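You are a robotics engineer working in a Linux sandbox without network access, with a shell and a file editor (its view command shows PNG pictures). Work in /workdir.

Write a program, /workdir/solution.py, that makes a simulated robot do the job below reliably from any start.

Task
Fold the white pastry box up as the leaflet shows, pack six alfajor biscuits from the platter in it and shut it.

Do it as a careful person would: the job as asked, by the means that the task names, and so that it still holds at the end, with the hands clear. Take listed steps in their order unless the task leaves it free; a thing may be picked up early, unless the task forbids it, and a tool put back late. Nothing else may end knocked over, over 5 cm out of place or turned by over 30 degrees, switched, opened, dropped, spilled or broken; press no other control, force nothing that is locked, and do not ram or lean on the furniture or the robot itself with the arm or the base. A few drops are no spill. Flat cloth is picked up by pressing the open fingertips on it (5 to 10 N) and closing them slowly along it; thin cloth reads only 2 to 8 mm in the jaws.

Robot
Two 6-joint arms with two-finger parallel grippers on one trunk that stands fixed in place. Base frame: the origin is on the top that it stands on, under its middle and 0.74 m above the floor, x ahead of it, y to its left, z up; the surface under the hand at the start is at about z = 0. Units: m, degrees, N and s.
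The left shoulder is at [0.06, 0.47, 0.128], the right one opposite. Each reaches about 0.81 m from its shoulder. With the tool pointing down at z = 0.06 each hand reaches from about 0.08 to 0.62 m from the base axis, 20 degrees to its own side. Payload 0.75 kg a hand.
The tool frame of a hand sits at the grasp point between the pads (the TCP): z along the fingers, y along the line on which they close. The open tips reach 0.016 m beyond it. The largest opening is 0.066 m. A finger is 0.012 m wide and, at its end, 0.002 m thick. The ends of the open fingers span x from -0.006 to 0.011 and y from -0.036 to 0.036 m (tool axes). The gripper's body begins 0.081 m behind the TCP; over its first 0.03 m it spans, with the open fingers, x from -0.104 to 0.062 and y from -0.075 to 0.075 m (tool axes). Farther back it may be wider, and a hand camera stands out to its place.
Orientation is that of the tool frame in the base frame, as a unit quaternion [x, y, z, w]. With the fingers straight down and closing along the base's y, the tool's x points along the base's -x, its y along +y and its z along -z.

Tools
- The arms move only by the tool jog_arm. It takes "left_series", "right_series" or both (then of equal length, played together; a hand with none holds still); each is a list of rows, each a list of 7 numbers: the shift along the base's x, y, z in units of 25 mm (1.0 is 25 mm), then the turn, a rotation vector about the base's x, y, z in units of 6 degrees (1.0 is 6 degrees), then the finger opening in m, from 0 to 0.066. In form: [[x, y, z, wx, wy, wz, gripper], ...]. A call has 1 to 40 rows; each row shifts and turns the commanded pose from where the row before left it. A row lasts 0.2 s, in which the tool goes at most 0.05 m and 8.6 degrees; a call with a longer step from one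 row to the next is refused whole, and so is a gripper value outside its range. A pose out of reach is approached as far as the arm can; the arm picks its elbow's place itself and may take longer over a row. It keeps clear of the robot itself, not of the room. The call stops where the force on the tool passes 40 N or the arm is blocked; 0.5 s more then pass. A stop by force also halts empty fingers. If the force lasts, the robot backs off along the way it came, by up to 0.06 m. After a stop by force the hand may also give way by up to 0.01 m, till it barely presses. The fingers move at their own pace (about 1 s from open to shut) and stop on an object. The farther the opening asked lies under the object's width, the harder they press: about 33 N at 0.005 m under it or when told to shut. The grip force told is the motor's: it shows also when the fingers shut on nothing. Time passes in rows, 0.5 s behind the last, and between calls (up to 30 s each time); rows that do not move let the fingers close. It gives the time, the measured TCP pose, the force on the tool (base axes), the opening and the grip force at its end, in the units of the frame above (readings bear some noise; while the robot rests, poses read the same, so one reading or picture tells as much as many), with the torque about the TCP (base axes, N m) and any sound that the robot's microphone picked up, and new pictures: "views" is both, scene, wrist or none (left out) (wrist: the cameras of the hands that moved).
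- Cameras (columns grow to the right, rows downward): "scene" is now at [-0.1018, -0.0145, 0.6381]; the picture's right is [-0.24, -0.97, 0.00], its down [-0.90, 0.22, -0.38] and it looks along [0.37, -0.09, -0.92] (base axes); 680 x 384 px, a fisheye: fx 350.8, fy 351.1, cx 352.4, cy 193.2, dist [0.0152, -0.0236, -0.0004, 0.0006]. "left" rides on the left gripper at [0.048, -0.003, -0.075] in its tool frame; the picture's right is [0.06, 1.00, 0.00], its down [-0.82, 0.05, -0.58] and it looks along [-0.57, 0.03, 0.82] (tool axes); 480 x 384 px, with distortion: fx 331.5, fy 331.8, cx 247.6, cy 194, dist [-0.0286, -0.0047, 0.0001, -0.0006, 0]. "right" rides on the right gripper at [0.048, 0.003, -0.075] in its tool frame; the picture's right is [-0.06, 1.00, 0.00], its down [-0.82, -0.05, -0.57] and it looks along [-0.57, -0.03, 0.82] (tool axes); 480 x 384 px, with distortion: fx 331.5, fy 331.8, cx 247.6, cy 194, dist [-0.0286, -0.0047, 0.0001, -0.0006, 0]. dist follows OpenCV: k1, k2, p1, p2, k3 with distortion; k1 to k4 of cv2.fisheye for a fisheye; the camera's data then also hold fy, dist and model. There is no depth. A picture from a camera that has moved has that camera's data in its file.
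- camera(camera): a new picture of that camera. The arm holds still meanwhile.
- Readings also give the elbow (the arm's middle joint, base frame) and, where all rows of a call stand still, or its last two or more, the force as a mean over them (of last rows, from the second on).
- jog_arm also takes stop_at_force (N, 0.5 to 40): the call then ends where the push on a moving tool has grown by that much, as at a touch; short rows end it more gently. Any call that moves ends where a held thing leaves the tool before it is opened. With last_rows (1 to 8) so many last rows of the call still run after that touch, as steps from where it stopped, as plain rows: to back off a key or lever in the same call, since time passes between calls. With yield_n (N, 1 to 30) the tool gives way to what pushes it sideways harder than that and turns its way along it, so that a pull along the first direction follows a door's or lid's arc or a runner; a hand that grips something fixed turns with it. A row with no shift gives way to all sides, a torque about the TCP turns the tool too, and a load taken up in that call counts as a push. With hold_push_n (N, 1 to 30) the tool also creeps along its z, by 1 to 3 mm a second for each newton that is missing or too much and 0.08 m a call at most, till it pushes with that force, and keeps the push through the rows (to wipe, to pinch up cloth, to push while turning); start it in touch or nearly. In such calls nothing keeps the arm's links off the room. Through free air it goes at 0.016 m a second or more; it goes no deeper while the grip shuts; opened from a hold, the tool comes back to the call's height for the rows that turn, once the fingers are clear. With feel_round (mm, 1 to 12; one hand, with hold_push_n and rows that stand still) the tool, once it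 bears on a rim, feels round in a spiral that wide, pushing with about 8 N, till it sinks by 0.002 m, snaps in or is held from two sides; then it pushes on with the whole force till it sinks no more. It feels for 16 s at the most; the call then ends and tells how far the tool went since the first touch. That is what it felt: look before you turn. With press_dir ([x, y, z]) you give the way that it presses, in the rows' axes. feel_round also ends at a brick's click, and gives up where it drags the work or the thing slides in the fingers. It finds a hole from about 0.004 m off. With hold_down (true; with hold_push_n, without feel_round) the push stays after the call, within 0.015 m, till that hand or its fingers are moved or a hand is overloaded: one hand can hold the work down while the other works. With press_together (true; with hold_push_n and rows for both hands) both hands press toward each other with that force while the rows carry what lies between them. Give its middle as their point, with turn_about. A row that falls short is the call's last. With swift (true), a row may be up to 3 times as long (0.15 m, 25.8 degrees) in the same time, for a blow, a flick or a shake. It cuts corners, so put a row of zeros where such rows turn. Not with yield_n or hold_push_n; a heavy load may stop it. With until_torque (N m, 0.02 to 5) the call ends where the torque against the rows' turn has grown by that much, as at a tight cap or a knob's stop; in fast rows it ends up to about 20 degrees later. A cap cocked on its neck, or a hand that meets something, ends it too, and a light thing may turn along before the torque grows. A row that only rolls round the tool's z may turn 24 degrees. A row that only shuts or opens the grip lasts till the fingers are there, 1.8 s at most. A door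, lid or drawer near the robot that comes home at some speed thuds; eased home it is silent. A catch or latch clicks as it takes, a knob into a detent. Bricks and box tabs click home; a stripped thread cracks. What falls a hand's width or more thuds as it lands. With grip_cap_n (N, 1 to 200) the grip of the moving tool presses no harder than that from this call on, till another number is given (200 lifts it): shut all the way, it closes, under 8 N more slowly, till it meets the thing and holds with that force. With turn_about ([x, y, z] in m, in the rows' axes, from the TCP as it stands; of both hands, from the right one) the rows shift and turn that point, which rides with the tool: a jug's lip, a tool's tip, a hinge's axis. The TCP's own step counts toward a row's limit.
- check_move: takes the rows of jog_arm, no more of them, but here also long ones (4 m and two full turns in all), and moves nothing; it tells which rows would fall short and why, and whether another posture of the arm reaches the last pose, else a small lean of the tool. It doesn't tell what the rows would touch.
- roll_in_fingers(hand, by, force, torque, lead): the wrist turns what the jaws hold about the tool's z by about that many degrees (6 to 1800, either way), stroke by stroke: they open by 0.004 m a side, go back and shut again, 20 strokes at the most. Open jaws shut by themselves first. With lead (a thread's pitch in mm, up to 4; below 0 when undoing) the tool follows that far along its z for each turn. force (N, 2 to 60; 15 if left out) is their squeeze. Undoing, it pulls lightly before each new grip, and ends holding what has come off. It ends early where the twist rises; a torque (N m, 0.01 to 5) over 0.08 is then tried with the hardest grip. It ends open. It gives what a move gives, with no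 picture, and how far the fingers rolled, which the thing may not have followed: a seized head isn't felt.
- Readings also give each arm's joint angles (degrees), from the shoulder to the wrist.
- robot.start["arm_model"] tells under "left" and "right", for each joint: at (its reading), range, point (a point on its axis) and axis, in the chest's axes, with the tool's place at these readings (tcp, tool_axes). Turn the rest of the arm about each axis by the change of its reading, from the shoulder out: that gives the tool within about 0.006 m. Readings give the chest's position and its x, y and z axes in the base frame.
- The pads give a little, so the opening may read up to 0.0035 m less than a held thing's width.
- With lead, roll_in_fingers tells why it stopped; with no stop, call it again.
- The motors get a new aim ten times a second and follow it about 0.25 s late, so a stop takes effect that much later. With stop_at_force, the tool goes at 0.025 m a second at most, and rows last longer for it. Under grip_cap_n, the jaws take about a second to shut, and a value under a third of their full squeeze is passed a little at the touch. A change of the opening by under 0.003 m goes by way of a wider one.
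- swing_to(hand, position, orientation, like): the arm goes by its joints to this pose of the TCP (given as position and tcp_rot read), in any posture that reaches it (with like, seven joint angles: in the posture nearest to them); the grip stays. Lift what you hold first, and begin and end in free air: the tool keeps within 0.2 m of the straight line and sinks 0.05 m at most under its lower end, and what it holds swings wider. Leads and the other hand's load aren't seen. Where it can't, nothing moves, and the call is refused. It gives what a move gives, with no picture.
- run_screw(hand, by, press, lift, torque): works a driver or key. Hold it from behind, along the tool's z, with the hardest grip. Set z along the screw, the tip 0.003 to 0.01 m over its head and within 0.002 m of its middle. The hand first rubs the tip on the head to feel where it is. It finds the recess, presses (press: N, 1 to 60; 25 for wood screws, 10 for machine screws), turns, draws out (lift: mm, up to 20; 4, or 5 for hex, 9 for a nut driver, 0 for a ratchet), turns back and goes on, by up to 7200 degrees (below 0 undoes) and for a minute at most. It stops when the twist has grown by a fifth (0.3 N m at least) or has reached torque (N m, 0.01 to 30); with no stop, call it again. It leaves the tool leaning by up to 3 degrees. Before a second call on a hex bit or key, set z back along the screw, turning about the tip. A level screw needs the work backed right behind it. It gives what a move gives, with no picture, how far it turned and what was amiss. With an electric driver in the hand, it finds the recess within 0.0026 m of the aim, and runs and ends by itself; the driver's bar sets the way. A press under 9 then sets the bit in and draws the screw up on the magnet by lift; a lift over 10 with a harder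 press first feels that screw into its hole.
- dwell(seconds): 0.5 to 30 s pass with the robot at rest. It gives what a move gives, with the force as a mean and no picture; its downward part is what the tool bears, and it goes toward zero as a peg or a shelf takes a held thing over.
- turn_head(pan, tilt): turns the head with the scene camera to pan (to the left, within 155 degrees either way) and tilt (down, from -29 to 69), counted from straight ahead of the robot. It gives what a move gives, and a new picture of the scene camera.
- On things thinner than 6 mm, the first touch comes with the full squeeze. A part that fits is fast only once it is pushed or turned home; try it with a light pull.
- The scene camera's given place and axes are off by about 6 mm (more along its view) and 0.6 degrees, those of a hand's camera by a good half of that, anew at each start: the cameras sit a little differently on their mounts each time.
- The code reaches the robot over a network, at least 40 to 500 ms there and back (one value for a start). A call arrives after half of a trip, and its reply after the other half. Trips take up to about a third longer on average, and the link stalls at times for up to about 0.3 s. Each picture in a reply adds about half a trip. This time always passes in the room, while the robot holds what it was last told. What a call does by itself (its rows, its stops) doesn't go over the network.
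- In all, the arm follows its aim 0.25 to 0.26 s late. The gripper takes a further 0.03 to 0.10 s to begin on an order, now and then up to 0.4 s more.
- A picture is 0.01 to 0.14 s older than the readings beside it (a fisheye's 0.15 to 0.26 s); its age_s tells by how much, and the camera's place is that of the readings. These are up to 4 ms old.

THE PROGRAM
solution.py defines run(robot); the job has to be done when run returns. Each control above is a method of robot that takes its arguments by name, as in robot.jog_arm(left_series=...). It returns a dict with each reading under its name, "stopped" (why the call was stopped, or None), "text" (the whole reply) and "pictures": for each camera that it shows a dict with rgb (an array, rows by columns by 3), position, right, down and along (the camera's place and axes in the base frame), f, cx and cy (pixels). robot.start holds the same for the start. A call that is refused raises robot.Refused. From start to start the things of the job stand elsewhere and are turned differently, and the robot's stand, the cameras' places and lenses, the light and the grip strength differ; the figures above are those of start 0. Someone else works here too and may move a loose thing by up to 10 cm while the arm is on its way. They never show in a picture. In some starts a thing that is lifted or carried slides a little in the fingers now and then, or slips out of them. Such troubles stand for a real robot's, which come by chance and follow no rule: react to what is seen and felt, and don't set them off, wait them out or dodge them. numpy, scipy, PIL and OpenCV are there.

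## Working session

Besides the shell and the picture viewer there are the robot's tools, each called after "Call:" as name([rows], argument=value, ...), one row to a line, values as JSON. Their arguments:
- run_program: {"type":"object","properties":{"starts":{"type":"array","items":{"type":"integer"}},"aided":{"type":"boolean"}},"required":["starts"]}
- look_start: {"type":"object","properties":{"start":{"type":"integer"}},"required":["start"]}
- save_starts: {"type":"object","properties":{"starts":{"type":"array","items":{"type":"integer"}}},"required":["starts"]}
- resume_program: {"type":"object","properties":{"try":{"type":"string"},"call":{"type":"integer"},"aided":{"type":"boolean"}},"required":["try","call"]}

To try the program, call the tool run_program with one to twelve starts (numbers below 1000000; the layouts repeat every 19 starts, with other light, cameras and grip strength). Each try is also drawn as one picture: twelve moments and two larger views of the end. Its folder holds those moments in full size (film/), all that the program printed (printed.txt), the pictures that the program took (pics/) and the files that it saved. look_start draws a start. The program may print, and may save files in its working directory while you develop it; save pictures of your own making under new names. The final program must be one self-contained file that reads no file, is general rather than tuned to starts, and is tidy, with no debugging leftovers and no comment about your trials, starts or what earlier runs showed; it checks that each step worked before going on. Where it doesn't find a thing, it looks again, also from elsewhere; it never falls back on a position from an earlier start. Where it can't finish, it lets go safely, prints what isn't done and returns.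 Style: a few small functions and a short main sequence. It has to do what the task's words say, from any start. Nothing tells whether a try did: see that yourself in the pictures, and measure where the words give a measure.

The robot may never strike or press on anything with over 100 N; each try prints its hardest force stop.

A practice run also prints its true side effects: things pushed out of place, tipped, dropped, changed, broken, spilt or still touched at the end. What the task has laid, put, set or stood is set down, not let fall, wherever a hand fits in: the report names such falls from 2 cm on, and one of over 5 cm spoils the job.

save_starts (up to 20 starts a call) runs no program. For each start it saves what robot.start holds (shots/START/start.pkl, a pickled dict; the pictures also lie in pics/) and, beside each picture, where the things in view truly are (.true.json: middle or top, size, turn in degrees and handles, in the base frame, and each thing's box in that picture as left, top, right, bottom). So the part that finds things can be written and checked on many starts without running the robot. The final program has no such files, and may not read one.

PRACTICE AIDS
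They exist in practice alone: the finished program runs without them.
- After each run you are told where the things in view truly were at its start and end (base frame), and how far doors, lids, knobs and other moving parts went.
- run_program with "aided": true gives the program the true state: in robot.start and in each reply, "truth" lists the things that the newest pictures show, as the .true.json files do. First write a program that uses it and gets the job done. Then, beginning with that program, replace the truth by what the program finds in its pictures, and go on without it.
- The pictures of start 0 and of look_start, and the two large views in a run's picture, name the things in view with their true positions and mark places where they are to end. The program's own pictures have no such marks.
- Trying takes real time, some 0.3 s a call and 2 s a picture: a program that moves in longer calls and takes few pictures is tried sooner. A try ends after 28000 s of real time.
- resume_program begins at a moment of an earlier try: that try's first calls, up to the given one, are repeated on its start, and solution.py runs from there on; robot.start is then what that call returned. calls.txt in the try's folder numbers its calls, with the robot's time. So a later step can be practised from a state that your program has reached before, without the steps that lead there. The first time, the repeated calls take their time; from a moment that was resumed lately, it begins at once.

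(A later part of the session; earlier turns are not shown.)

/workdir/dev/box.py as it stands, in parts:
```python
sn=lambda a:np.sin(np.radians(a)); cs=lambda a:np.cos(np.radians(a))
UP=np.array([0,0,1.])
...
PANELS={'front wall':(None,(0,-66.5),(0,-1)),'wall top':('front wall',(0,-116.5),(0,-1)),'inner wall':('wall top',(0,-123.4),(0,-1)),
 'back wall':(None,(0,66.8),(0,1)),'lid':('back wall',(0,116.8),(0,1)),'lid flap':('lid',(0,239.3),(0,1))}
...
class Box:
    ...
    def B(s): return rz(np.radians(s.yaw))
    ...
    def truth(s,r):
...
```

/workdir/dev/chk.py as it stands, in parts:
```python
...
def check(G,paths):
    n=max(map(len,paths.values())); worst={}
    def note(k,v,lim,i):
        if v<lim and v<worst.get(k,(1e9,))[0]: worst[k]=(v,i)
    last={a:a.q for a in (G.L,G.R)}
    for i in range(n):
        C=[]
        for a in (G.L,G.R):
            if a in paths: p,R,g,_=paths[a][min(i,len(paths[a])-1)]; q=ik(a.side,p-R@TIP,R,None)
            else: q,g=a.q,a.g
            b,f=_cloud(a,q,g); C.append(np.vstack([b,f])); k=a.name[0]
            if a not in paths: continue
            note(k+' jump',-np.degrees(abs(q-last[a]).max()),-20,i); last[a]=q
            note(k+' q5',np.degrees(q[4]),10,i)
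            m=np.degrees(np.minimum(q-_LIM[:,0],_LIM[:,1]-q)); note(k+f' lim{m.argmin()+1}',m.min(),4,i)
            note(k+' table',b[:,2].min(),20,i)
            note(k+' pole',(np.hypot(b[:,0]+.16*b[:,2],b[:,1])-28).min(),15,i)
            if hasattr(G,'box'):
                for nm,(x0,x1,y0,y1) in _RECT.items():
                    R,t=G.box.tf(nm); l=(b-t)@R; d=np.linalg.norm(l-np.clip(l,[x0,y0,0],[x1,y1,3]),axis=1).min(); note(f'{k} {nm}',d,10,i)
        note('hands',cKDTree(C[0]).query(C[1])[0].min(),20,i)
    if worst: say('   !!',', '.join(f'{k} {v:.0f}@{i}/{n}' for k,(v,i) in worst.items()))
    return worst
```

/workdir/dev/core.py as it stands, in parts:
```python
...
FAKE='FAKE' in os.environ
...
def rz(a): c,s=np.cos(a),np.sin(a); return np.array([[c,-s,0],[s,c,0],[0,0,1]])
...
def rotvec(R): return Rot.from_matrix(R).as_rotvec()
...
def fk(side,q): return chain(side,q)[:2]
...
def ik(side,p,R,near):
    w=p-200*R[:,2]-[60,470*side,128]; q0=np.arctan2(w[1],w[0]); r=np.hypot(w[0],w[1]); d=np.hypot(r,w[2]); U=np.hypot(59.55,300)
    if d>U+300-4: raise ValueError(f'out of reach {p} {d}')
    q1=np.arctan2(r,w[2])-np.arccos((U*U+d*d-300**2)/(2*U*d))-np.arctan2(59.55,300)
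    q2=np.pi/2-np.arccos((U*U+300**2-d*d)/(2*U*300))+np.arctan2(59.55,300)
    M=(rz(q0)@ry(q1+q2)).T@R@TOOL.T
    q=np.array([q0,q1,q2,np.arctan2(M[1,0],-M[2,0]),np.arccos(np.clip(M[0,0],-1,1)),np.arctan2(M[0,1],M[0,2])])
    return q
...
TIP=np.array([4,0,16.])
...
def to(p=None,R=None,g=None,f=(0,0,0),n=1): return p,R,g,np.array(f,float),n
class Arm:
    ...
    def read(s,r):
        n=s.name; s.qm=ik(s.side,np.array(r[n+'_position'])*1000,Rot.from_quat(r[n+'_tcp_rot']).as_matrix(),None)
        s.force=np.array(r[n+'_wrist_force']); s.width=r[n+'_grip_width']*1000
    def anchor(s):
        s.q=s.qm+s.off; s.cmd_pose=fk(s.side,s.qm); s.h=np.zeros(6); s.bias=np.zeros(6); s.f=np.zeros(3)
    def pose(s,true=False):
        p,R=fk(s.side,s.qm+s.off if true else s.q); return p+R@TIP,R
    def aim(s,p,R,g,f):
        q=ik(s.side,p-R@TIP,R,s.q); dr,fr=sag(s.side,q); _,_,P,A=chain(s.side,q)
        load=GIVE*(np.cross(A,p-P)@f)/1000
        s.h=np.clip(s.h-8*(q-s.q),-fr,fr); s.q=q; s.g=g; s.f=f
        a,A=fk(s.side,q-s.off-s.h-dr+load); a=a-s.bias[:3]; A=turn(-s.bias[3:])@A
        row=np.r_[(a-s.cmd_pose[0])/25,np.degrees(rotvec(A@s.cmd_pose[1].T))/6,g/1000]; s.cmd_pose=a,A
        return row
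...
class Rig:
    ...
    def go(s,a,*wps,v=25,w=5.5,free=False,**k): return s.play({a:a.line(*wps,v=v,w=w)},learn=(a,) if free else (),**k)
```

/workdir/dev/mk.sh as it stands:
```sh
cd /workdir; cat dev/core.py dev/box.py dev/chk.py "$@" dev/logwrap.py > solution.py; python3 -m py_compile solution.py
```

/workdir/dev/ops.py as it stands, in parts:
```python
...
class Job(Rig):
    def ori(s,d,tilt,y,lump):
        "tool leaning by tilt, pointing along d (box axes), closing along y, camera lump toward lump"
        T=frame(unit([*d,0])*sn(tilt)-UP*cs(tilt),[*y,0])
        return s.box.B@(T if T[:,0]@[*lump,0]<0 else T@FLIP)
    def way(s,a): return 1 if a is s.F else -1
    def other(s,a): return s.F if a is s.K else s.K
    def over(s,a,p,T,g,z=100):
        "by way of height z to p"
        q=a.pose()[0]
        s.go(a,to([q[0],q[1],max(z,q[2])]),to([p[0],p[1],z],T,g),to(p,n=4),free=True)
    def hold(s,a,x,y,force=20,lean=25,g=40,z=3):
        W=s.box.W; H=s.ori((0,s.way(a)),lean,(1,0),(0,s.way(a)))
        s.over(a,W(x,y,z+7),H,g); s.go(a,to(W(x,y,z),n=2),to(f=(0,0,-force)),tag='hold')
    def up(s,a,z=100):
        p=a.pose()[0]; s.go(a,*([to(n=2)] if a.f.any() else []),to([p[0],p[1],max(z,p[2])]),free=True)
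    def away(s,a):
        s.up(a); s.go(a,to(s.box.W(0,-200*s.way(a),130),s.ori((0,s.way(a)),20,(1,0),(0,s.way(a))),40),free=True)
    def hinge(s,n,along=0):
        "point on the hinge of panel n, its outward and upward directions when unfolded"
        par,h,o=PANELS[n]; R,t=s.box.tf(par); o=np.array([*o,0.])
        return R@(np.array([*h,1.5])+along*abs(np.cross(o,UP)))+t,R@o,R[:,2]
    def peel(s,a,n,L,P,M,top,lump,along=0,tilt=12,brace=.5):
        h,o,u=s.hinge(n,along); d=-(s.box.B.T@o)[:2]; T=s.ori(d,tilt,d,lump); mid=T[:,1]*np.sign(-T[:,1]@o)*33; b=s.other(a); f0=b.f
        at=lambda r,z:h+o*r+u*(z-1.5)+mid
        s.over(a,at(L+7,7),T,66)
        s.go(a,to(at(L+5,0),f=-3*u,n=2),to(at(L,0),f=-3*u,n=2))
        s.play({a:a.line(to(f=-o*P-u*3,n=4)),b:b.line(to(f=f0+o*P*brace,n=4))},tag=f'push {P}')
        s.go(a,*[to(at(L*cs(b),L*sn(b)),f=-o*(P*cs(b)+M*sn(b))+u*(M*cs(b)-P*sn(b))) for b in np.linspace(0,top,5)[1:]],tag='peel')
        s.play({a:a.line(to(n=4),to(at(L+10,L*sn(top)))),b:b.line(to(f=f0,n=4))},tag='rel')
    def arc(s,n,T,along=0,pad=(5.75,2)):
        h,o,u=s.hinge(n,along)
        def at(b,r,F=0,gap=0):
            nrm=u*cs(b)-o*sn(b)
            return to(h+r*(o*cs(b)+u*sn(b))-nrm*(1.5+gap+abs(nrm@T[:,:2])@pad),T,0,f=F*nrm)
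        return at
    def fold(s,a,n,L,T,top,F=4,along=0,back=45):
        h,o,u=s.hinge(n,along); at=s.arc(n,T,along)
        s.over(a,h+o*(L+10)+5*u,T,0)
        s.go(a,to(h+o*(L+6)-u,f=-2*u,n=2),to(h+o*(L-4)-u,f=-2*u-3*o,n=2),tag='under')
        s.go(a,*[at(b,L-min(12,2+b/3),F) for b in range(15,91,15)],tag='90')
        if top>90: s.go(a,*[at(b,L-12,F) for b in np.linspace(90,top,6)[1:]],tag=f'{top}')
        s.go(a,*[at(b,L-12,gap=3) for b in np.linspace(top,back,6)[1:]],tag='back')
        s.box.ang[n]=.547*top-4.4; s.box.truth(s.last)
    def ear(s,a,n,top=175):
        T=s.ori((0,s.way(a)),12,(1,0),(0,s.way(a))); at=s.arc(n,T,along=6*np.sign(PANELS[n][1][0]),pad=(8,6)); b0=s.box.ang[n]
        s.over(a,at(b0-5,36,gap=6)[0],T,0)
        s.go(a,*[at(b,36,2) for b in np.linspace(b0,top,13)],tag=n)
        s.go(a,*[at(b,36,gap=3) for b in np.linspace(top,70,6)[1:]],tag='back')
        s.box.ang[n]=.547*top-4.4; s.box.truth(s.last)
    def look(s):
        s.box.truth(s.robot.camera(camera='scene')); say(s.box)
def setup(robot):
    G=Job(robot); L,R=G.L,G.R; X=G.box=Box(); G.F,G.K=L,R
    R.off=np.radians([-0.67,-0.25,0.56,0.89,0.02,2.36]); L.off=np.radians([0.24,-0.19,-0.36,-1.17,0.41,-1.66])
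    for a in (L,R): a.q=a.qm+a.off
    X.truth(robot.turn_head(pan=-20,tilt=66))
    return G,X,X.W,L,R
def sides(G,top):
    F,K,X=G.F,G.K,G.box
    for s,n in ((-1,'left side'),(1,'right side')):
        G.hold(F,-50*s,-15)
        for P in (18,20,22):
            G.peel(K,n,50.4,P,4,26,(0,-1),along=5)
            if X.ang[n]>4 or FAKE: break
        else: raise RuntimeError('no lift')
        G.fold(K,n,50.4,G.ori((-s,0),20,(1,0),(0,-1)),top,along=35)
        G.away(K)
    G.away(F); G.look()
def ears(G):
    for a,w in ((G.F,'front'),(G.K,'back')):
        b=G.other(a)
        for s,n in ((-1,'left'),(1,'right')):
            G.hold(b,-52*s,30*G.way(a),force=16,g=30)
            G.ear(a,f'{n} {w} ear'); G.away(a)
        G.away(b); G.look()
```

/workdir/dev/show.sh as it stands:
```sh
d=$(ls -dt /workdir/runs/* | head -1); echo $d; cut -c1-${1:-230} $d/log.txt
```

```bash
cd /workdir; bash dev/show.sh 130
```

```text
/workdir/runs/019_start12
2 t3  l [284 436 243] e [-0.1 -0.  -0.1] F [ 1 -1  2] g 66.0  | 
3 t8  l [270 122 130] e [ 0.2  1.1 -2.5] F [-5  7 -3] g 39.7  | 
4 t9  r [ 389 -471  187] e [-0.   0.1 -0.4] F [-1  1 -1] g 66.0  | 
5 t14  r [ 230 -276  130] e [-0.6 -0.1 -1.1] F [6 4 2] g 40.6  | 
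6 t18  l [202 -57  10] e [-0.2  0.1 -0.5] F [ 1 -3  3] g 39.7  | 
7 t20 hold l [202 -57   3] e [-0.1 -1.   2.4] F [ 2 -4 24] g 39.7  | B 250 -78 174
8 t24  r [363 -94  14] e [-1.  -0.6 -1. ] F [2 1 4] g 63.5  | 
9 t26  r [356 -94   7] e [ 3.2 -1.3  0.2] F [10  8  0] g 66.0  | 
10 t28 push 18 r [356 -94   7] e [-0.4  0.5  0.5] F [17  2 -2] g 66.0 
10 t28 push 18 l [202 -57   3] e [-0.1 -1.1  2.5] F [-6 -1 25] g 39.7  | 
11 t29 peel r [351 -93  29] e [ 0.1 -1.3 -1.6] F [17  2 -3] g 66.0  | LS=24
12 t31 rel r [366 -95  29] e [ 0.2 -0.1 -0.7] F [-10  -9   0] g 66.0 
12 t31 rel l [202 -57   3] e [-0.6 -1.2  2.5] F [ 1  1 22] g 39.7  | LS=6
13 t34  r [ 394 -130    6] e [-0.2 -1.3 -0.6] F [2 2 3] g 0.0  | 
14 t36 under r [ 380 -128    1] e [ 3.7 -0.8 -0.2] F [12  5 -4] g 0.0  | B 249 -79 173
15 t38 90 r [ 338 -123   40] e [ 2.2 -0.6  3.5] F [13  7  2] g 0.0  | LS=86
16 t40 140 r [ 306 -120   28] e [ 2.5 -0.6  1.1] F [12  8  0] g 0.0  | LS=135 LFE=-1 LBE=-1
17 t42 back r [ 366 -127   24] e [0.4 1.1 0. ] F [-9 -8  0] g 0.0  | LS=69
18 t44  r [ 366 -127  100] e [1.8 0.2 0.7] F [-1 -2 -5] g 0.0  | 
19 t46  r [ 224 -277  130] e [-0.2  1.1  0.5] F [5 5 3] g 39.4  | 
20 t50  l [300 -70  10] e [ 0.8  0.3 -0.5] F [ 2 -3  4] g 39.7  | B 247 -73 173
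21 t52 hold l [298 -64   3] e [-0.1 -1.4  3.2] F [  8 -15  11] g 39.7  | B 246 -71 173
22 t56  r [132 -63  14] e [-1.4 -0.5 -0.1] F [0 2 4] g 66.0  | B 246 -70 174
23 t57  r [139 -64   7] e [-7.9 -0.5  2. ] F [-7  0 18] g 66.0  | 
24 t59 push 18 r [139 -64   7] e [-0.2 -1.2  1.8] F [-15   3  16] g 66.0 
24 t59 push 18 l [298 -64   3] e [-2.   0.9  3. ] F [ 12 -10  12] g 40.0  | B 244 -69 173 LS=68
25 t61 peel r [144 -64  29] e [ 0.5 -3.6 -5.7] F [-15   0  -7] g 66.0  | B 248 -69 174 RS=17
26 t63 rel r [129 -62  29] e [ 1.3  0.2 -0.4] F [ 0 -2 -3] g 66.0 
26 t63 rel l [298 -64   3] e [-2.   1.5  3.3] F [-3  3 11] g 39.7  | B 249 -69 174 RS=1
27 t65  r [135 -62  14] e [ 0.7 -0.7  0.2] F [0 2 3] g 66.0  | 
28 t67  r [142 -63   7] e [-6.1  0.1  2.1] F [-6 -2 16] g 66.0  | 
29 t69 push 20 r [142 -63   7] e [ 1.8 -0.8  2. ] F [-15  -2  13] g 66.0 
29 t69 push 20 l [298 -64   3] e [-2.3  1.5  3.1] F [10 -7 14] g 40.0  | B 248 -69 174
30 t70 peel r [147 -64  29] e [ 0.6 -2.6 -5.4] F [-14   1  -6] g 66.0  | B 250 -69 174 RS=19
31 t72 rel r [132 -62  29] e [-0.7  1.3 -1.2] F [ 1  2 -5] g 66.0 
31 t72 rel l [298 -64   3] e [-2.3  1.7  3.3] F [ 4 -6 13] g 40.0  | B 250 -69 175 RS=4
32 t75  r [136 -64  14] e [ 0.1 -1.2 -0.9] F [0 2 4] g 66.0  | 
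33 t77  r [143 -64   7] e [-6.7  0.3  2.2] F [-5 -4 14] g 66.0  | 
34 t78 push 22 r [143 -64   7] e [ 1.5 -0.4  2. ] F [-17   1  15] g 66.0 
34 t78 push 22 l [298 -64   3] e [-3.5  2.2  2.9] F [ 6  4 12] g 40.0  | B 249 -69 175
35 t80 peel r [148 -65  29] e [ 2.8 -2.7 -3.9] F [-13  -1  -4] g 66.0  | B 252 -69 175 RS=23
36 t82 rel r [133 -63  29] e [-0.8  0.9 -0.1] F [ 1 -1 -6] g 66.0 
36 t82 rel l [298 -64   3] e [-3.5  2.3  3.1] F [ 1 -4 16] g 39.7  | B 253 -69 175 RS=6
37 t85  r [101 -92   7] e [-0.5 -0.3  0.6] F [0 1 3] g 0.0  | B 253 -70 175
38 t86 under r [115 -93   1] e [-2.9  1.1  1.8] F [-7  7  5] g 0.0  | 
39 t89 90 r [158 -96  40] e [-1.6  3.6  4.6] F [-5 -3  1] g 0.0  | B 260 -68 175 RS=76
40 t90 140 r [189 -99  28] e [-0.9  0.8 -1.1] F [-2  2  8] g 0.0  | B 261 -68 175 RS=131
41 t92 back r [130 -94  24] e [1.1 1.  0. ] F [0 2 4] g 0.0  | RS=66
42 t94  r [130 -94 100] e [ 0.1  1.4 -0.9] F [ 1 -1 -6] g 0.0  | B 260 -68 175
43 t97  r [ 244 -268  130] e [-0.   0.1  0.1] F [4 5 0] g 39.7  | B 260 -69 175
44 t99  l [298 -64 100] e [ 1.9  0.8 -2.7] F [-2  1 -5] g 39.7  | 
45 t102  l [277 131 130] e [-1.8 -2.3  3. ] F [ 6 -9  0] g 39.7  | 
   B 260 -69 175.4 LS=68.1 LFE=-1.2 LBE=-1.2 RS=66.4
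47 t106  r [206 -94  10] e [ 0.1 -0.1 -0.2] F [1 1 4] g 29.8  | 
48 t108 hold r [206 -94   3] e [-1.   0.8  2.3] F [ 0  0 21] g 29.8  | B 261 -68 175
49 t111  l [385  20  25] e [2.3 0.1 5.4] F [ 5 -3  8] g 0.0  | LS=64
50 t114 left front ear l [354 -48  35] e [17.4 11.7  8.2] F [-7 24 10] g 0.0  | B 267 -80 166 IW=1 LS=92 LFE=15
51 t116 back l [342  14  42] e [-2.4  0.1 -5.1] F [  9 -14  -1] g 0.0  | B 264 -76 168 LS=69 LFE=2
52 t118  l [342  14 100] e [-2.3  1.  -5.7] F [-1  1 -6] g 0.0  | 
53 t120  l [305 119 130] e [ 0.5 -2.6  0.6] F [ 7 -8  2] g 39.7  | 
54 t123  r [ 309 -116   10] e [ 1.1 -0.9 -0.3] F [1 0 5] g 29.8  | B 263 -79 168
55 t125 hold r [ 308 -120    3] e [0.6 1.1 1.3] F [ 2  2 22] g 29.8  | B 263 -80 168
56 t128  l [169  40  24] e [-4.1  1.6  3.3] F [-3  4 13] g 0.0  | B 263 -79 168 RS=61
57 t131 right front ear l [208   6  36] e [0. 0. 0.] F [  3 -10   2] g 0.0 stopped in row 11 (left hand): the force on the tool pa
```

```bash
cd /workdir; python3 - <<'EOF'
s=open('/workdir/dev/core.py').read()
s=s.replace("s.h=np.clip(s.h-8*(q-s.q),-fr,fr); s.q=q;","s.h=np.clip(s.h-8*(q+load-s.q-s.load),-fr,fr); s.load=load; s.q=q;")
s=s.replace("s.h=np.zeros(6); s.bias","s.h=np.zeros(6); s.load=np.zeros(6); s.bias")
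open('/workdir/dev/core.py','w').write(s)
s=open('/workdir/dev/ops.py').read()
s=s.replace("s.go(a,to([q[0],q[1],max(z,q[2])]),to([p[0],p[1],z],T,g)","s.go(a,*([to(n=2)] if a.f.any() else []),to(q+[0,0,6],n=2),to([q[0],q[1],max(z,q[2])]),to([p[0],p[1],z],T,g)")
s=s.replace("s.over(a,W(x,y,z+7),H,g); s.go(a,to(W(x,y,z),n=2),to(f=(0,0,-force)),tag='hold')","p=W(x,y,z); s.over(a,p+7*UP,H,g); s.go(a,to(p,n=2),to(f=(0,0,-force)),tag='hold')")
s=s.replace("""    def arc(s,n,T,along=0,pad=(5.75,2)):
        h,o,u=s.hinge(n,along)
        def at(b,r,F=0,gap=0):""","""    def arc(s,n,T,along=0,pad=(5.75,2)):
        h,o,u=s.hinge(n,along)
        def at(b,r,F=0,gap=0,T=T):""")
a=s.index("    def ear(s"); b=s.index("    def look(s")
s=s[:a]+'''    def ear(s,a,n,top=182):
        side=np.sign(PANELS[n][1][0]); w=s.way(a); b0=s.box.ang[n]
        def T(b):
            d=[-side*np.interp(b,[30,100],[25,0]),w*np.interp(b,[30,100],[15,8])]
            return s.ori(d,np.hypot(*d),(1,0),(0,w))
        at=s.arc(n,None,along=-8*side)
        p=at(b0,47,gap=8,T=T(0))[0]; out=s.box.B@[side*14,0,0]
        s.over(a,p+out,T(0),0)
        s.go(a,*[at(b,47,2,T=T(b)) for b in np.linspace(b0,60,5)],tag=n)
        s.go(a,*[at(b,47,2,T=T(b)) for b in np.linspace(60,top,9)[1:]],tag=n)
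        s.go(a,*[at(b,47,gap=3,T=T(180)) for b in np.linspace(top,70,6)[1:]],tag='back')
        s.box.ang[n]=.547*top-4.4; s.box.truth(s.last)
    def roll(s):
        a=s.F; h,o,u=s.hinge('front wall'); V=lambda v:-o*v[0]+u*v[1]; dr=lambda b:np.array([-cs(b),sn(b)])
        def at(b,T,g,tilt,F,r=34,wall=None):
            n=dr(b+T+90); y=dr(180-tilt); I=50*dr(b)+6.9*dr(b+T/2)+r*dr(b+T)-n*(1.5+2*max(0,n@y))
            if g is None: g=(I[0]+1.5)/cs(tilt)
            f=F*n if T<=90 else np.array([2,F*n[1]])
            return to(h+V(I-y*g/2),s.ori((0,1),tilt,(0,1),(-1,0)),g,f=V(f))
        T=at(0,0,0,20,0)[1]
        s.over(a,h+o*113+5*u,T,0)
        s.box.truth(s.robot.camera(camera=a.name))
        s.go(a,to(h+o*109-u,f=-2*u,n=2),to(h+o*99-u,f=-2*u-3*o,n=2),tag='under')
        s.go(a,*[at(b,0,0,20,3,r=max(30,42-b/3)) for b in range(10,91,10)],tag='wall')
        s.go(a,at(90,0,52,25,3)[:4]+(5,),tag='open')
        for T in (30,60,90): s.go(a,*[at(90,t,52,25,7) for t in (T-20,T-10,T)],tag=f'T{T}')
        for T,tilt in ((105,22),(120,18),(135,14),(150,8),(165,2),(180,-3)): s.go(a,at(90,T,None,tilt,8)[:4]+(2,),tag=f'T{T}')
        s.go(a,to(g=3,f=-o*4,n=3),tag='pinch',views='both')
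        s.go(a,to(g=30,n=4),tag='open'); s.up(a)
'''+s[b:]
s+='''def front(G):
    F,K,X=G.F,G.K,G.box
    G.hold(K,0,15,lean=32,g=30)
    for P in (13,16,19):
        G.peel(F,'front wall',103,P,2.8,24,(-1,0))
        if X.ang['front wall']>3 or FAKE: break
    else: raise RuntimeError('no lift')
    G.roll(); G.away(F); G.away(K); G.look()
'''
s=s.replace("    for s,n in ((-1,'left side'),(1,'right side')):\n        G.hold(F,-50*s,-15)","    for s,n in ((-1,'left side'),(1,'right side')):\n        G.hold(F,-48*s,-15,g=36)")
open('/workdir/dev/ops.py','w').write(s)
EOF
cat > dev/e7.py <<'EOF'
def run(robot):
    G,X,W,F,K=setup(robot)
    G.away(F); G.away(K)
    sides(G,145); ears(G); front(G)
EOF
bash dev/mk.sh dev/ops.py dev/e7.py; python3 dev/fake.py
```

```text
Traceback (most recent call last):
  File "/workdir/solution.py", line 299, in run
    try: _run(w)
         ~~~~^^^
  File "/workdir/solution.py", line 284, in run
    sides(G,145); ears(G); front(G)
                  ~~~~^^^
  File "/workdir/solution.py", line 271, in ears
    G.ear(a,f'{n} {w} ear'); G.away(a)
    ~~~~~^^^^^^^^^^^^^^^^^^
  File "/workdir/solution.py", line 225, in ear
    s.over(a,p+out,T(0),0)
    ~~~~~~^^^^^^^^^^^^^^^^
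  File "/workdir/solution.py", line 184, in over
    s.go(a,*([to(n=2)] if a.f.any() else []),to(q+[0,0,6],n=2),to([q[0],q[1],max(z,q[2])]),to([p[0],p[1],z],T,g),to(p,n=4),free=True)
    ~~~~^^^^^^^^^^^^^^^^^^^^^^^^^^^^^^^^^^^^^^^^^^^^^^^^^^^^^^^^^^^^^^^^^^^^^^^^^^^^^^^^^^^^^^^^^^^^^^^^^^^^^^^^^^^^^^^^^^^^^^^^^^^^^
  File "/workdir/solution.py", line 92, in go
    def go(s,a,*wps,v=25,w=5.5,free=False,**k): return s.play({a:a.line(*wps,v=v,w=w)},learn=(a,) if free else (),**k)
                                                       ~~~~~~^^^^^^^^^^^^^^^^^^^^^^^^^^^^^^^^^^^^^^^^^^^^^^^^^^^^^^^^^
  File "/workdir/solution.py", line 72, in play
    if check(s,paths).get('hands',(99,))[0]<5 and not FAKE: raise RuntimeError('hands collide')
       ~~~~~^^^^^^^^^
  File "/workdir/solution.py", line 158, in check
    if a in paths: p,R,g,_=paths[a][min(i,len(paths[a])-1)]; q=ik(a.side,p-R@TIP,R,None)
                                                               ~~^^^^^^^^^^^^^^^^^^^^^^^
  File "/workdir/solution.py", line 28, in ik
    if d>U+300-4: raise ValueError(f'out of reach {p} {d}')
                  ^^^^^^^^^^^^^^^^^^^^^^^^^^^^^^^^^^^^^^^^^
ValueError: out of reach [386.5  20.2 115.1] 604.1103945920918
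38 t79 hold r [ 195 -101    3] e [ -5.2 -10.3 -13.3] F [0 0 0] g 30.0  |  time 79.2
```

```bash
cd /workdir; python3 - <<'EOF'
s=open('/workdir/dev/ops.py').read()
s=s.replace("def over(s,a,p,T,g,z=100):","def over(s,a,p,T,g,z=85):").replace("def up(s,a,z=100):","def up(s,a,z=85):")
s=s.replace("    def hinge(s,n","""    def drag(s,a,c,yaw,at=(0,0),g=60,force=6):
        X=s.box; s.hold(a,*at,force=force,lean=10,g=g); T=a.pose()[1]; Q=rz(np.radians(yaw))
        s.go(a,to(np.array([*c,0])+Q@[*at,3],Q@X.B.T@T,f=(0,0,-force)),v=12,w=4,tag='drag')
        X.c=np.array([*c,0.]); X.yaw=yaw; X.truth(s.last); s.up(a)
    def hinge(s,n""")
open('/workdir/dev/ops.py','w').write(s)
EOF
cat > dev/e7.py <<'EOF'
def run(robot):
    G,X,W,F,K=setup(robot)
    G.away(F); G.away(K); G.drag(K,(230,-90),180); G.away(K)
    sides(G,145); ears(G); front(G)
EOF
bash dev/mk.sh dev/ops.py dev/e7.py; python3 dev/fake.py
```

```text
   !! r pole 7@10/11   << 33 t71  r [  81 -125    7] e [0.8 0.1 0.
   !! r pole 9@0/4   << 34 t72 under r [  95 -125    1] e [4.1 1
   !! hands 8@5/10   << 47 t99 left front ear l [322 -74  19] e 
   !! hands 10@2/5   << 48 t101 back l [285  -1  29] e [ 2.9 -3.
   !! l pole -14@13/14   << 53 t113  l [111  20  16] e [ -0.9   2.1 
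   !! l pole 3@0/7   << 54 t115 right front ear l [172   3  29] 
   !! hands 8@5/10   << 55 t118 right front ear l [138 -74  19] 
   !! hands 10@2/5   << 56 t120 back l [175  -1  29] e [-0.7 -4.
   !! hands 8@5/10   << 66 t140 left back ear r [ 322 -106   19]
   !! hands 10@2/5   << 67 t142 back r [ 285 -179   29] e [ 3.1 
   !! hands 8@5/10   << 74 t159 right back ear r [ 138 -106   19
   !! hands 10@2/5   << 75 t161 back r [ 175 -179   29] e [0.8 2
   !! hands 18@2/3   << 94 t196 T60 l [230 -32  65] e [-0.9 -4.7
   !! hands 12@2/3   << 95 t198 T90 l [230 -39  47] e [ -2.2   3
   !! hands 3@1/2   << 96 t199 T105 l [230 -42  40] e [-1.8 -0.
   !! hands 2@0/2   << 97 t200 T120 l [230 -41  33] e [-1.6 -1.
   !! hands 2@1/2   << 98 t201 T135 l [230 -38  27] e [-1.2 -2.
   !! hands 2@1/2   << 99 t202 T150 l [230 -35  23] e [-0.9 -2.
   !! hands 1@0/2   << 100 t203 T165 l [230 -31  20] e [-0.5 -3
   !! hands 2@0/2   << 101 t204 T180 l [230 -27  18] e [-0.2 -4
   !! hands 2@0/3   << 102 t206 pinch l [230 -27  18] e [-1.2 -
   !! hands 2@0/4   << 103 t207 open l [230 -27  18] e [ 1.8  1
   !! hands 2@0/3   << 104 t209  l [230 -27  85] e [ 3.4 -4.9 2
   !! hands 4@0/1   << 105 t210  l [230 -27  85] e [-0.2  0.4  
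   !! hands 3@0/17   << 106 t214  l [230 110 130] e [-0.7  2.6 -
   B 230 -90 180.0 LS=74.915 LFE=95.154 LBE=95.154 RS=74.915 RFE=95.154 RBE=95.154 time 218.09999999999997
```

```bash
cd /workdir; cat > /tmp/p.py <<'EOF'
import sys; sys.path.insert(0,'dev')
from geo import *
for s in range(19):
    T=truth(s); p=T.get('platter'); 
    if not p: print(s,'none'); continue
    a=np.radians(p['yaw']); R=np.array([[np.cos(a),-np.sin(a)],[np.sin(a),np.cos(a)]])
    C=np.array([[x,y] for x in(-75,75) for y in (-112,112)])@R.T+np.array(p['centre'][:2])*1000
    C=C[np.argsort(abs(C[:,1]))][:2]; C=C[np.argsort(C[:,0])]
    print(s,np.round(np.array(p['centre'][:2])*1000),p['yaw'],C.round().astype(int).tolist(), [n for n in T if 'box' not in n and n not in('platter','alfajor biscuit')])
EOF
python3 /tmp/p.py
```

```text
0 [177. 171.] 97.0 [[75, 83], [297, 110]] []
1 [194. 191.] 97.0 [[92, 103], [314, 130]] []
2 [232. 188.] 95.0 [[127, 104], [350, 123]] []
3 [175. 164.] 102.0 [[81, 67], [300, 114]] []
4 [166. 173.] 81.0 [[44, 116], [265, 81]] []
5 [172. 163.] 66.0 [[39, 140], [244, 49]] []
6 [188. 194.] 88.0 [[73, 123], [297, 115]] []
7 [190. 223.] 88.0 [[75, 152], [299, 144]] []
8 [204. 219.] 83.0 [[84, 158], [306, 131]] []
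9 [191. 234.] 91.0 [[80, 157], [304, 161]] []
10 [174. 170.] 80.0 [[51, 116], [271, 77]] []
11 [205. 228.] 83.0 [[85, 167], [307, 140]] []
12 [220. 206.] 96.0 [[116, 120], [339, 143]] []
13 none
14 [147. 148.] 83.0 [[27, 87], [249, 60]] []
15 [214. 236.] 85.0 [[96, 171], [319, 152]] []
16 [266. 138.] 88.0 [[151, 67], [375, 59]] []
17 none
18 [ 144. -165.] -97.0 [[42, -77], [264, -104]] []
```

View /workdir/runs/019_start12/film.png

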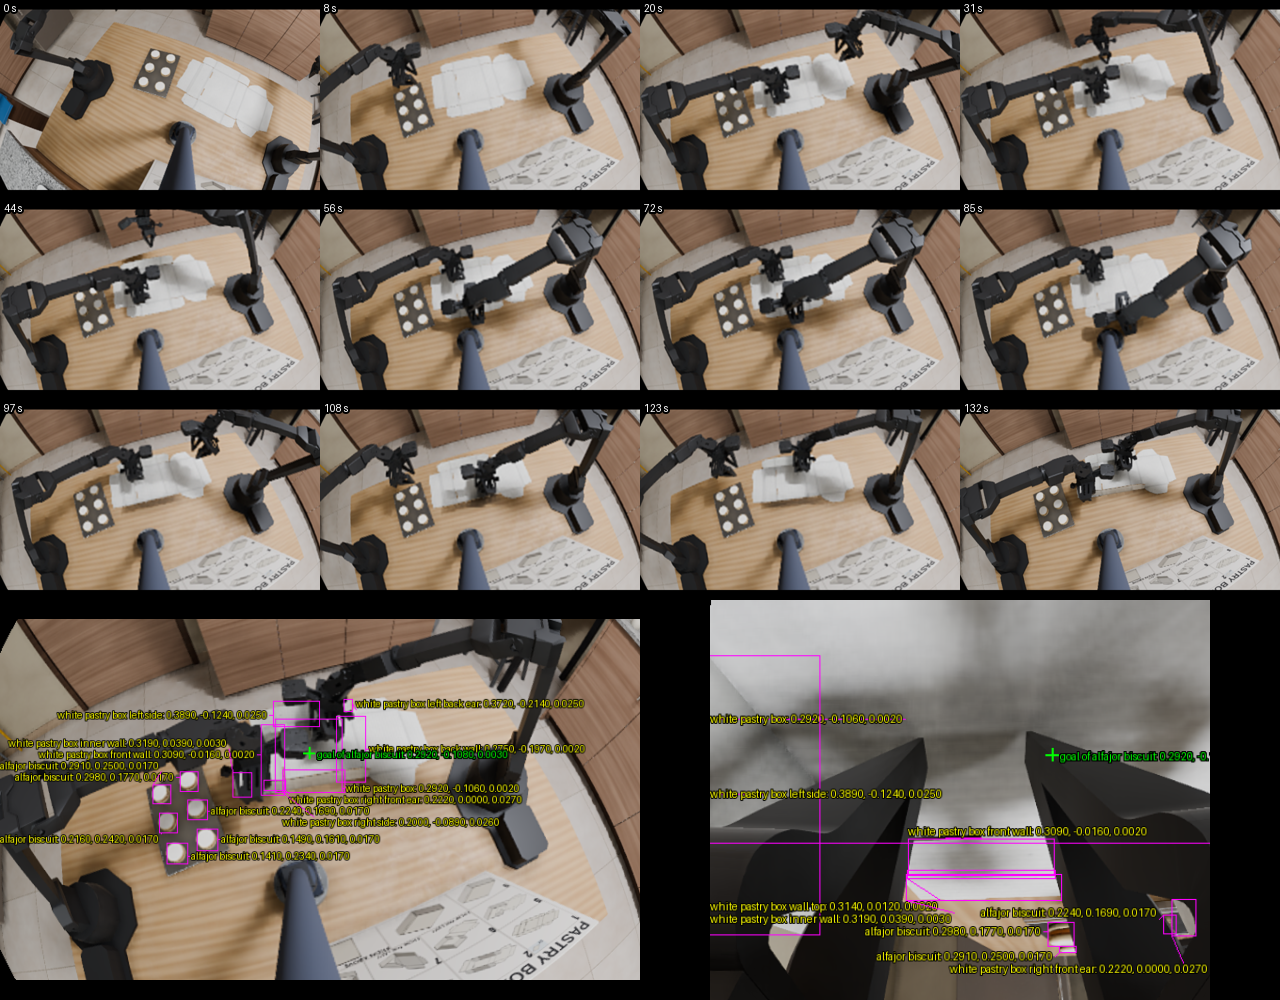

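```bash
cd /workdir; python3 - <<'EOF'
s=open('/workdir/dev/ops.py').read()
s=s.replace("""    def hold(s,a,x,y,force=20,lean=25,g=40,z=3):
        W=s.box.W; H=s.ori((0,s.way(a)),lean,(1,0),(0,s.way(a)))""","""    def hold(s,a,x,y,force=20,lean=25,g=40,z=3,aside=0):
        W=s.box.W; H=s.ori((-.4*aside,s.way(a)),lean,(0,1),(aside,0)) if aside else s.ori((0,s.way(a)),lean,(1,0),(0,s.way(a)))""")
s=s.replace("d=[-side*np.interp(b,[30,100],[25,0]),w*np.interp(b,[30,100],[15,8])]","d=[-side*np.interp(b,[30,100],[21,0]),w*np.interp(b,[20,90],[24,12])]")
s=s.replace("return s.ori(d,np.hypot(*d),(1,0),(0,w))","return s.ori(d,np.hypot(*d),(0,1),(-1,0))")
s=s.replace("G.hold(b,-52*s,30*G.way(a),force=16,g=30)","G.hold(b,-50*s,30*G.way(a),force=16,g=0,aside=-s)")
s=s.replace("h,o,u=s.hinge('front wall'); V=","h,o,u=s.hinge('front wall',15); V=").replace("s.ori((0,1),tilt,(0,1),(-1,0)),g,f=V(f))","s.ori((0,1),tilt,(0,1),(1,0)),g,f=V(f))")
a=s.index("        T=at(0,0,0,20,0)[1]"); b=s.index("        s.go(a,at(90,0,52")
s=s[:a]+"""        b0=s.box.ang['front wall']; T=at(0,0,0,20,0)[1]
        s.over(a,at(b0-8,0,0,20,0,r=56)[0],T,0,z=120)
        s.box.truth(s.robot.camera(camera=a.name))
        s.go(a,*[at(b,0,0,20,3) for b in np.linspace(b0-6,90,7)],tag='wall')
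"""+s[b:]
a=s.index("def front(G)")
s=s[:a]+'''def front(G):
    F,K,X=G.F,G.K,G.box
    G.hold(K,0,0)
    for P in (13,16,19):
        G.peel(F,'front wall',103,P,2.8,24,(-1,0))
        if X.ang['front wall']>3 or FAKE: break
    else: raise RuntimeError('no lift')
    G.fold(F,'front wall',103,G.ori((0,1),20,(0,1),(-1,0)),90,F=3,back=40); G.up(F,120); G.away(F)
    G.drag(K,(232,-75),180,g=40); G.away(K); G.look()
def roll(G):
    F,K,X=G.F,G.K,G.box
    G.hold(K,-45,20,lean=33,g=0,aside=-1)
    G.roll(); G.away(F); G.away(K); G.look()
'''
s=s.replace("s.go(a,to(s.box.W(0,-200*s.way(a),130)","s.go(a,to([240,a.side*250,150]")
open('/workdir/dev/ops.py','w').write(s)
EOF
cat > dev/e7.py <<'EOF'
def run(robot):
    G,X,W,F,K=setup(robot)
    G.away(F); G.away(K); G.drag(K,(232,-140),180); G.away(K)
    sides(G,145); ears(G); front(G); roll(G)
EOF
bash dev/mk.sh dev/ops.py dev/e7.py; python3 dev/fake.py
```

```text
Traceback (most recent call last):
  File "/workdir/solution.py", line 307, in run
    try: _run(w)
         ~~~~^^^
  File "/workdir/solution.py", line 292, in run
    sides(G,145); ears(G); front(G); roll(G)
                  ~~~~^^^
  File "/workdir/solution.py", line 274, in ears
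    G.ear(a,f'{n} {w} ear'); G.away(a)
    ~~~~~^^^^^^^^^^^^^^^^^^
  File "/workdir/solution.py", line 231, in ear
    s.go(a,*[at(b,47,2,T=T(b)) for b in np.linspace(60,top,9)[1:]],tag=n)
    ~~~~^^^^^^^^^^^^^^^^^^^^^^^^^^^^^^^^^^^^^^^^^^^^^^^^^^^^^^^^^^^^^^^^^
  File "/workdir/solution.py", line 92, in go
    def go(s,a,*wps,v=25,w=5.5,free=False,**k): return s.play({a:a.line(*wps,v=v,w=w)},learn=(a,) if free else (),**k)
                                                       ~~~~~~^^^^^^^^^^^^^^^^^^^^^^^^^^^^^^^^^^^^^^^^^^^^^^^^^^^^^^^^^
  File "/workdir/solution.py", line 72, in play
    if check(s,paths).get('hands',(99,))[0]<5 and not FAKE: raise RuntimeError('hands collide')
       ~~~~~^^^^^^^^^
  File "/workdir/solution.py", line 158, in check
    if a in paths: p,R,g,_=paths[a][min(i,len(paths[a])-1)]; q=ik(a.side,p-R@TIP,R,None)
                                                               ~~^^^^^^^^^^^^^^^^^^^^^^^
  File "/workdir/solution.py", line 28, in ik
    if d>U+300-4: raise ValueError(f'out of reach {p} {d}')
                  ^^^^^^^^^^^^^^^^^^^^^^^^^^^^^^^^^^^^^^^^^
ValueError: out of reach [ 312.5 -117.6   39.2] 610.9346657190293
46 t101 left front ear l [289 -48  29] e [ 2.8 -8.2 29.2] F [-1 -1  1] g 0.0  |  time 101.20000000000003
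```

```bash
cd /workdir; sed -i 's/w\*np.interp(b,\[20,90\],\[24,12\])\]/w*27]/' dev/ops.py
sed -i "s/            note(k+' q5'/            note(k+' reach',606-np.linalg.norm(chain(a.side,q)[2][3]-[60,470*a.side,128]),25,i); note(k+' q5'/" dev/chk.py
bash dev/mk.sh dev/ops.py dev/e7.py; python3 dev/fake.py
```

```text
   !! r lim6 -2@15/44, r jump -351@15/44   << 52 t121  r [ 282 -170   10] e [-7.5  5.3
   !! l pole 4@22/23   << 54 t128  l [110 -30  15] e [  0.5   0.5 
   !! l lim6 -5@19/44, l jump -353@19/44   << 72 t179  l [ 282 -110   10] e [ 1.6  0. 
   !! r jump -36@3/5   << 75 t188 right back ear r [ 175 -232   29
   !! hands 14@5/6   << 92 t226 90 l [232 -70  93] e [-0.8 -6.4 
   B 232 -75 180.0 FW=44.830000000000005 LS=74.915 LFE=95.154 LBE=95.154 RS=74.915 RFE=95.154 RBE=95.154 time 289.1000000000003
```

```bash
cd /workdir; python3 - <<'EOF'
s=open('/workdir/dev/ops.py').read()
s=s.replace("to([p[0],p[1],z],T,g),to(p,n=4),free=True)","*s.swing(a,[q[0],q[1],max(z,q[2])],[p[0],p[1],max(z,p[2])],T,g),to(p,n=4),free=True)")
s=s.replace("    def over(s,a","""    def swing(s,a,p0,p1,T,g):
        T0=a.pose()[1]; p0,p1=np.array(p0,float),np.array(p1,float); q0,q1=[ik(a.side,p-R@TIP,R,None) for p,R in ((p0,T0),(p1,T))]
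        n=int(max(np.linalg.norm(p1-p0)/32,np.degrees(np.linalg.norm(rotvec(T@T0.T)))/7,np.degrees(abs(q1-q0).max())/7.5))+1
        return [to(p0+(p1-p0)*t,fk(a.side,q0+(q1-q0)*t)[1],g) for t in np.arange(1,n+1)/n]
    def over(s,a""").replace("to(p,n=4),free=True)","to(p,n=4),free=True,v=35,w=8)")
s=s.replace("s.up(a); s.go(a,to([240,a.side*250,150],s.ori((0,s.way(a)),20,(1,0),(0,s.way(a))),40),free=True)","s.over(a,[260,a.side*270,150],s.ori((0,s.way(a)),0,(1,0),(0,s.way(a))),40,z=max(85,a.pose()[0][2]))")
s=s.replace("w*27]","27 if w>0 else -5]").replace("out=s.box.B@[side*14,0,0]","out=s.box.B@[side*9,0,0]").replace("(232,-75)","(238,-75)")
s=s.replace("G.hold(K,0,0)","G.hold(K,0,15,lean=28)")
open('/workdir/dev/ops.py','w').write(s)
EOF
sed -i 's/(232,-140)/(238,-140)/' dev/e7.py; sed -i "s/np.degrees(q\[4\]),10,i/np.degrees(q[4]),18,i/" dev/chk.py
bash dev/mk.sh dev/ops.py dev/e7.py; python3 dev/fake.py
```

```text
   !! hands 4@10/15   << 22 t54  l [ 286 -125   10] e [ 2.5  0.3 
   !! hands 4@7/25   << 35 t85  l [260 270 150] e [-0.3 -0.7 17.
   !! r q5 16@20/21   << 37 t90  r [ 188 -170   10] e [ -2.7  -3.
   !! r q5 14@1/4   << 38 t91 hold r [ 188 -170    3] e [ -4.7 
   !! r q5 14@0/36   << 44 t115  r [ 288 -170   10] e [-0.3  0. 
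   !! hands 3@20/36, l reach 24@31/36   << 60 t170  l [ 288 -110   10] e [ 1.3  0.6
   !! hands 10@6/8   << 64 t181 right back ear r [ 150 -156   20
   !! hands 8@0/5   << 65 t183 back r [ 184 -227   30] e [0.3 2
   !! l reach 24@6/26   << 67 t194  l [260 270 150] e [ 0.2 -0.2 17
   B 238 -75 180.0 FW=44.830000000000005 LS=74.915 LFE=95.154 LBE=95.154 RS=74.915 RFE=95.154 RBE=95.154 time 277.50000000000017
```

```bash
cd /workdir; sed -i 's/27 if w>0 else -5\]/27 if w>0 else 3]/; s/\[260,a.side\*270,150\]/[280,s.box.c[1]+a.side*240,150]/; s/G.hold(b,-50\*s,30\*G.way(a)/G.hold(b,-50*s,40*G.way(a)/' dev/ops.py
bash dev/mk.sh dev/ops.py dev/e7.py; python3 dev/fake.py
```

```text
   !! r q5 16@20/21   << 37 t91  r [ 188 -180   10] e [-3.1 -2.3 
   !! r q5 14@1/4   << 38 t92 hold r [ 188 -180    3] e [ -5.9 
   !! r q5 14@0/36   << 44 t116  r [ 288 -180   10] e [-1.4 -0.4
   !! hands 8@5/8   << 64 t183 right back ear r [ 150 -156   20
   !! hands 6@0/5   << 65 t185 back r [ 184 -227   30] e [1.8 1
   !! hands 5@5/6   << 85 t235  r [238 -75  85] e [ 3.4  5.1 17
   !! hands 3@1/15   << 86 t239  r [ 280 -315  150] e [-2.3 -5.2
   B 238 -75 180.0 FW=44.830000000000005 LS=74.915 LFE=95.154 LBE=95.154 RS=74.915 RFE=95.154 RBE=95.154 time 280.10000000000014
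```

```bash
cd /workdir; sed -i 's/\[280,s.box.c\[1\]+a.side\*240,150\]/[280,240 if a is s.F else -370,150]/; s/force=16,g=0,aside=-s)/force=16,g=0,aside=-s,lean=33 if b is G.F else 17)/' dev/ops.py
bash dev/mk.sh dev/ops.py dev/e7.py; python3 dev/fake.py
```

```text
   B 238 -75 180.0 FW=44.830000000000005 LS=74.915 LFE=95.154 LBE=95.154 RS=74.915 RFE=95.154 RBE=95.154 time 286.6000000000002
```

Call:
run_program(starts=[12], aided=true)

```text
start 12: the program ran to its end; ended at 259 s after 86 calls; force stops 0; side effects: wj box is still touched; picture: runs/020_start12/film.png
truly, at the start (base frame, m): white pastry box middle [0.25, -0.077, 0.002], turned 174.0 degrees; alfajor biscuit middle [0.224, 0.169, 0.017], turned 106.0 degrees; white pastry box inside top [0.25, -0.078, 0.003], turned 174.0 degrees; alfajor biscuit middle [0.141, 0.234, 0.017], turned -104.0 degrees; alfajor biscuit middle [0.149, 0.161, 0.017], turned -154.0 degrees; alfajor biscuit middle [0.298, 0.177, 0.017], turned 6.0 degrees; alfajor biscuit middle [0.291, 0.25, 0.017], turned 56.0 degrees; alfajor biscuit middle [0.216, 0.242, 0.017], turned 156.0 degrees; white pastry box left lid wing middle [0.334, -0.268, 0.002], turned to 0.0 degrees (shut 90.0, open 0.0); white pastry box lid flap middle [0.223, -0.336, 0.002], turned to 0.0 degrees (shut 90.0, open 0.0); white pastry box lid middle [0.232, -0.254, 0.002], turned to -0.0 degrees (shut 90.0, open 0.0); platter middle [0.22, 0.206, 0.006], turned 96.0 degrees; white pastry box left back ear middle [0.354, -0.179, 0.002], turned to 0.0 degrees (shut 90.0, open 0.0); white pastry box back wall middle [0.241, -0.168, 0.002], turned to -0.0 degrees (shut 90.0, open 0.0); white pastry box right lid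 wing middle [0.129, -0.246, 0.002], turned to 0.0 degrees (shut 90.0, open 0.0); white pastry box left side middle [0.364, -0.089, 0.002], turned to -0.0 degrees (shut 90.0, open 0.0)
truly, at the end (base frame, m): white pastry box middle [0.239, -0.143, 0.001], turned 175.0 degrees; alfajor biscuit middle [0.224, 0.169, 0.017], turned 106.0 degrees; white pastry box inside top [0.239, -0.144, 0.003], turned 175.0 degrees; alfajor biscuit middle [0.141, 0.234, 0.017], turned -104.0 degrees; alfajor biscuit middle [0.149, 0.161, 0.017], turned -154.0 degrees; alfajor biscuit middle [0.298, 0.177, 0.017], turned 6.0 degrees; alfajor biscuit middle [0.291, 0.25, 0.017], turned 56.0 degrees; alfajor biscuit middle [0.216, 0.242, 0.017], turned 156.0 degrees; white pastry box inner wall middle [0.251, 0.005, 0.002], turned to 0.6 degrees (shut 90.0, open 0.0); white pastry box wall top middle [0.249, -0.023, 0.002], turned to 0.4 degrees (shut 90.0, open 0.0); white pastry box back wall middle [0.231, -0.234, 0.002], turned to 0.1 degrees (shut 90.0, open 0.0); white pastry box front wall middle [0.246, -0.051, 0.002], turned to -0.0 degrees (shut 90.0, open 0.0); white pastry box left side middle [0.341, -0.151, 0.023], turned to 58.6 degrees (shut 90.0, open 0.0); white pastry box right back ear middle [0.153, -0.199, 0.038], turned to 90.0 degrees (shut 90.0, open 0.0); white pastry box right side middle [0.135, -0.134, 0.022], turned to 54.0 degrees (shut 90.0, open 0.0); white pastry box left front ear middle [0.328, -0.068, 0.035], turned to 50.8 degrees (shut 90.0, open 0.0)
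truly, parts that move: white pastry box left lid wing turns from 90 (shut) to 0 (open) degrees: 0 at the start, 0 to 0 on the way, 0 at the end; white pastry box lid flap turns from 90 (shut) to 0 (open) degrees: 0 at the start, 0 to 0 on the way, 0 at the end; white pastry box lid turns from 90 (shut) to 0 (open) degrees: -0 at the start, -0 to -0 on the way, 0 at the end; white pastry box left back ear turns from 90 (shut) to 0 (open) degrees: 0 at the start, -2.3 to 172 on the way, 90.4 at the end; white pastry box back wall turns from 90 (shut) to 0 (open) degrees: -0 at the start, -0.4 to 0.2 on the way, 0.1 at the end; white pastry box right lid wing turns from 90 (shut) to 0 (open) degrees: 0 at the start, 0 to 0 on the way, 0 at the end; white pastry box left side turns from 90 (shut) to 0 (open) degrees: -0 at the start, -0 to 136.2 on the way, 58.6 at the end; white pastry box inner wall turns from 90 (shut) to 0 (open) degrees: -0 at the start, -0.5 to 0.6 on the way, 0.6 at the end
Traceback (most recent call last):
  File "solution.py", line 311, in run
    try: _run(w)
         ~~~~^^^
  File "solution.py", line 296, in run
    sides(G,145); ears(G); front(G); roll(G)
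                           ~~~~~^^^
  File "solution.py", line 286, in front
    else: raise RuntimeError('no lift')
          ^^^^^^^^^^^^^^^^^^^^^^^^^^^^^
RuntimeError: no lift
```

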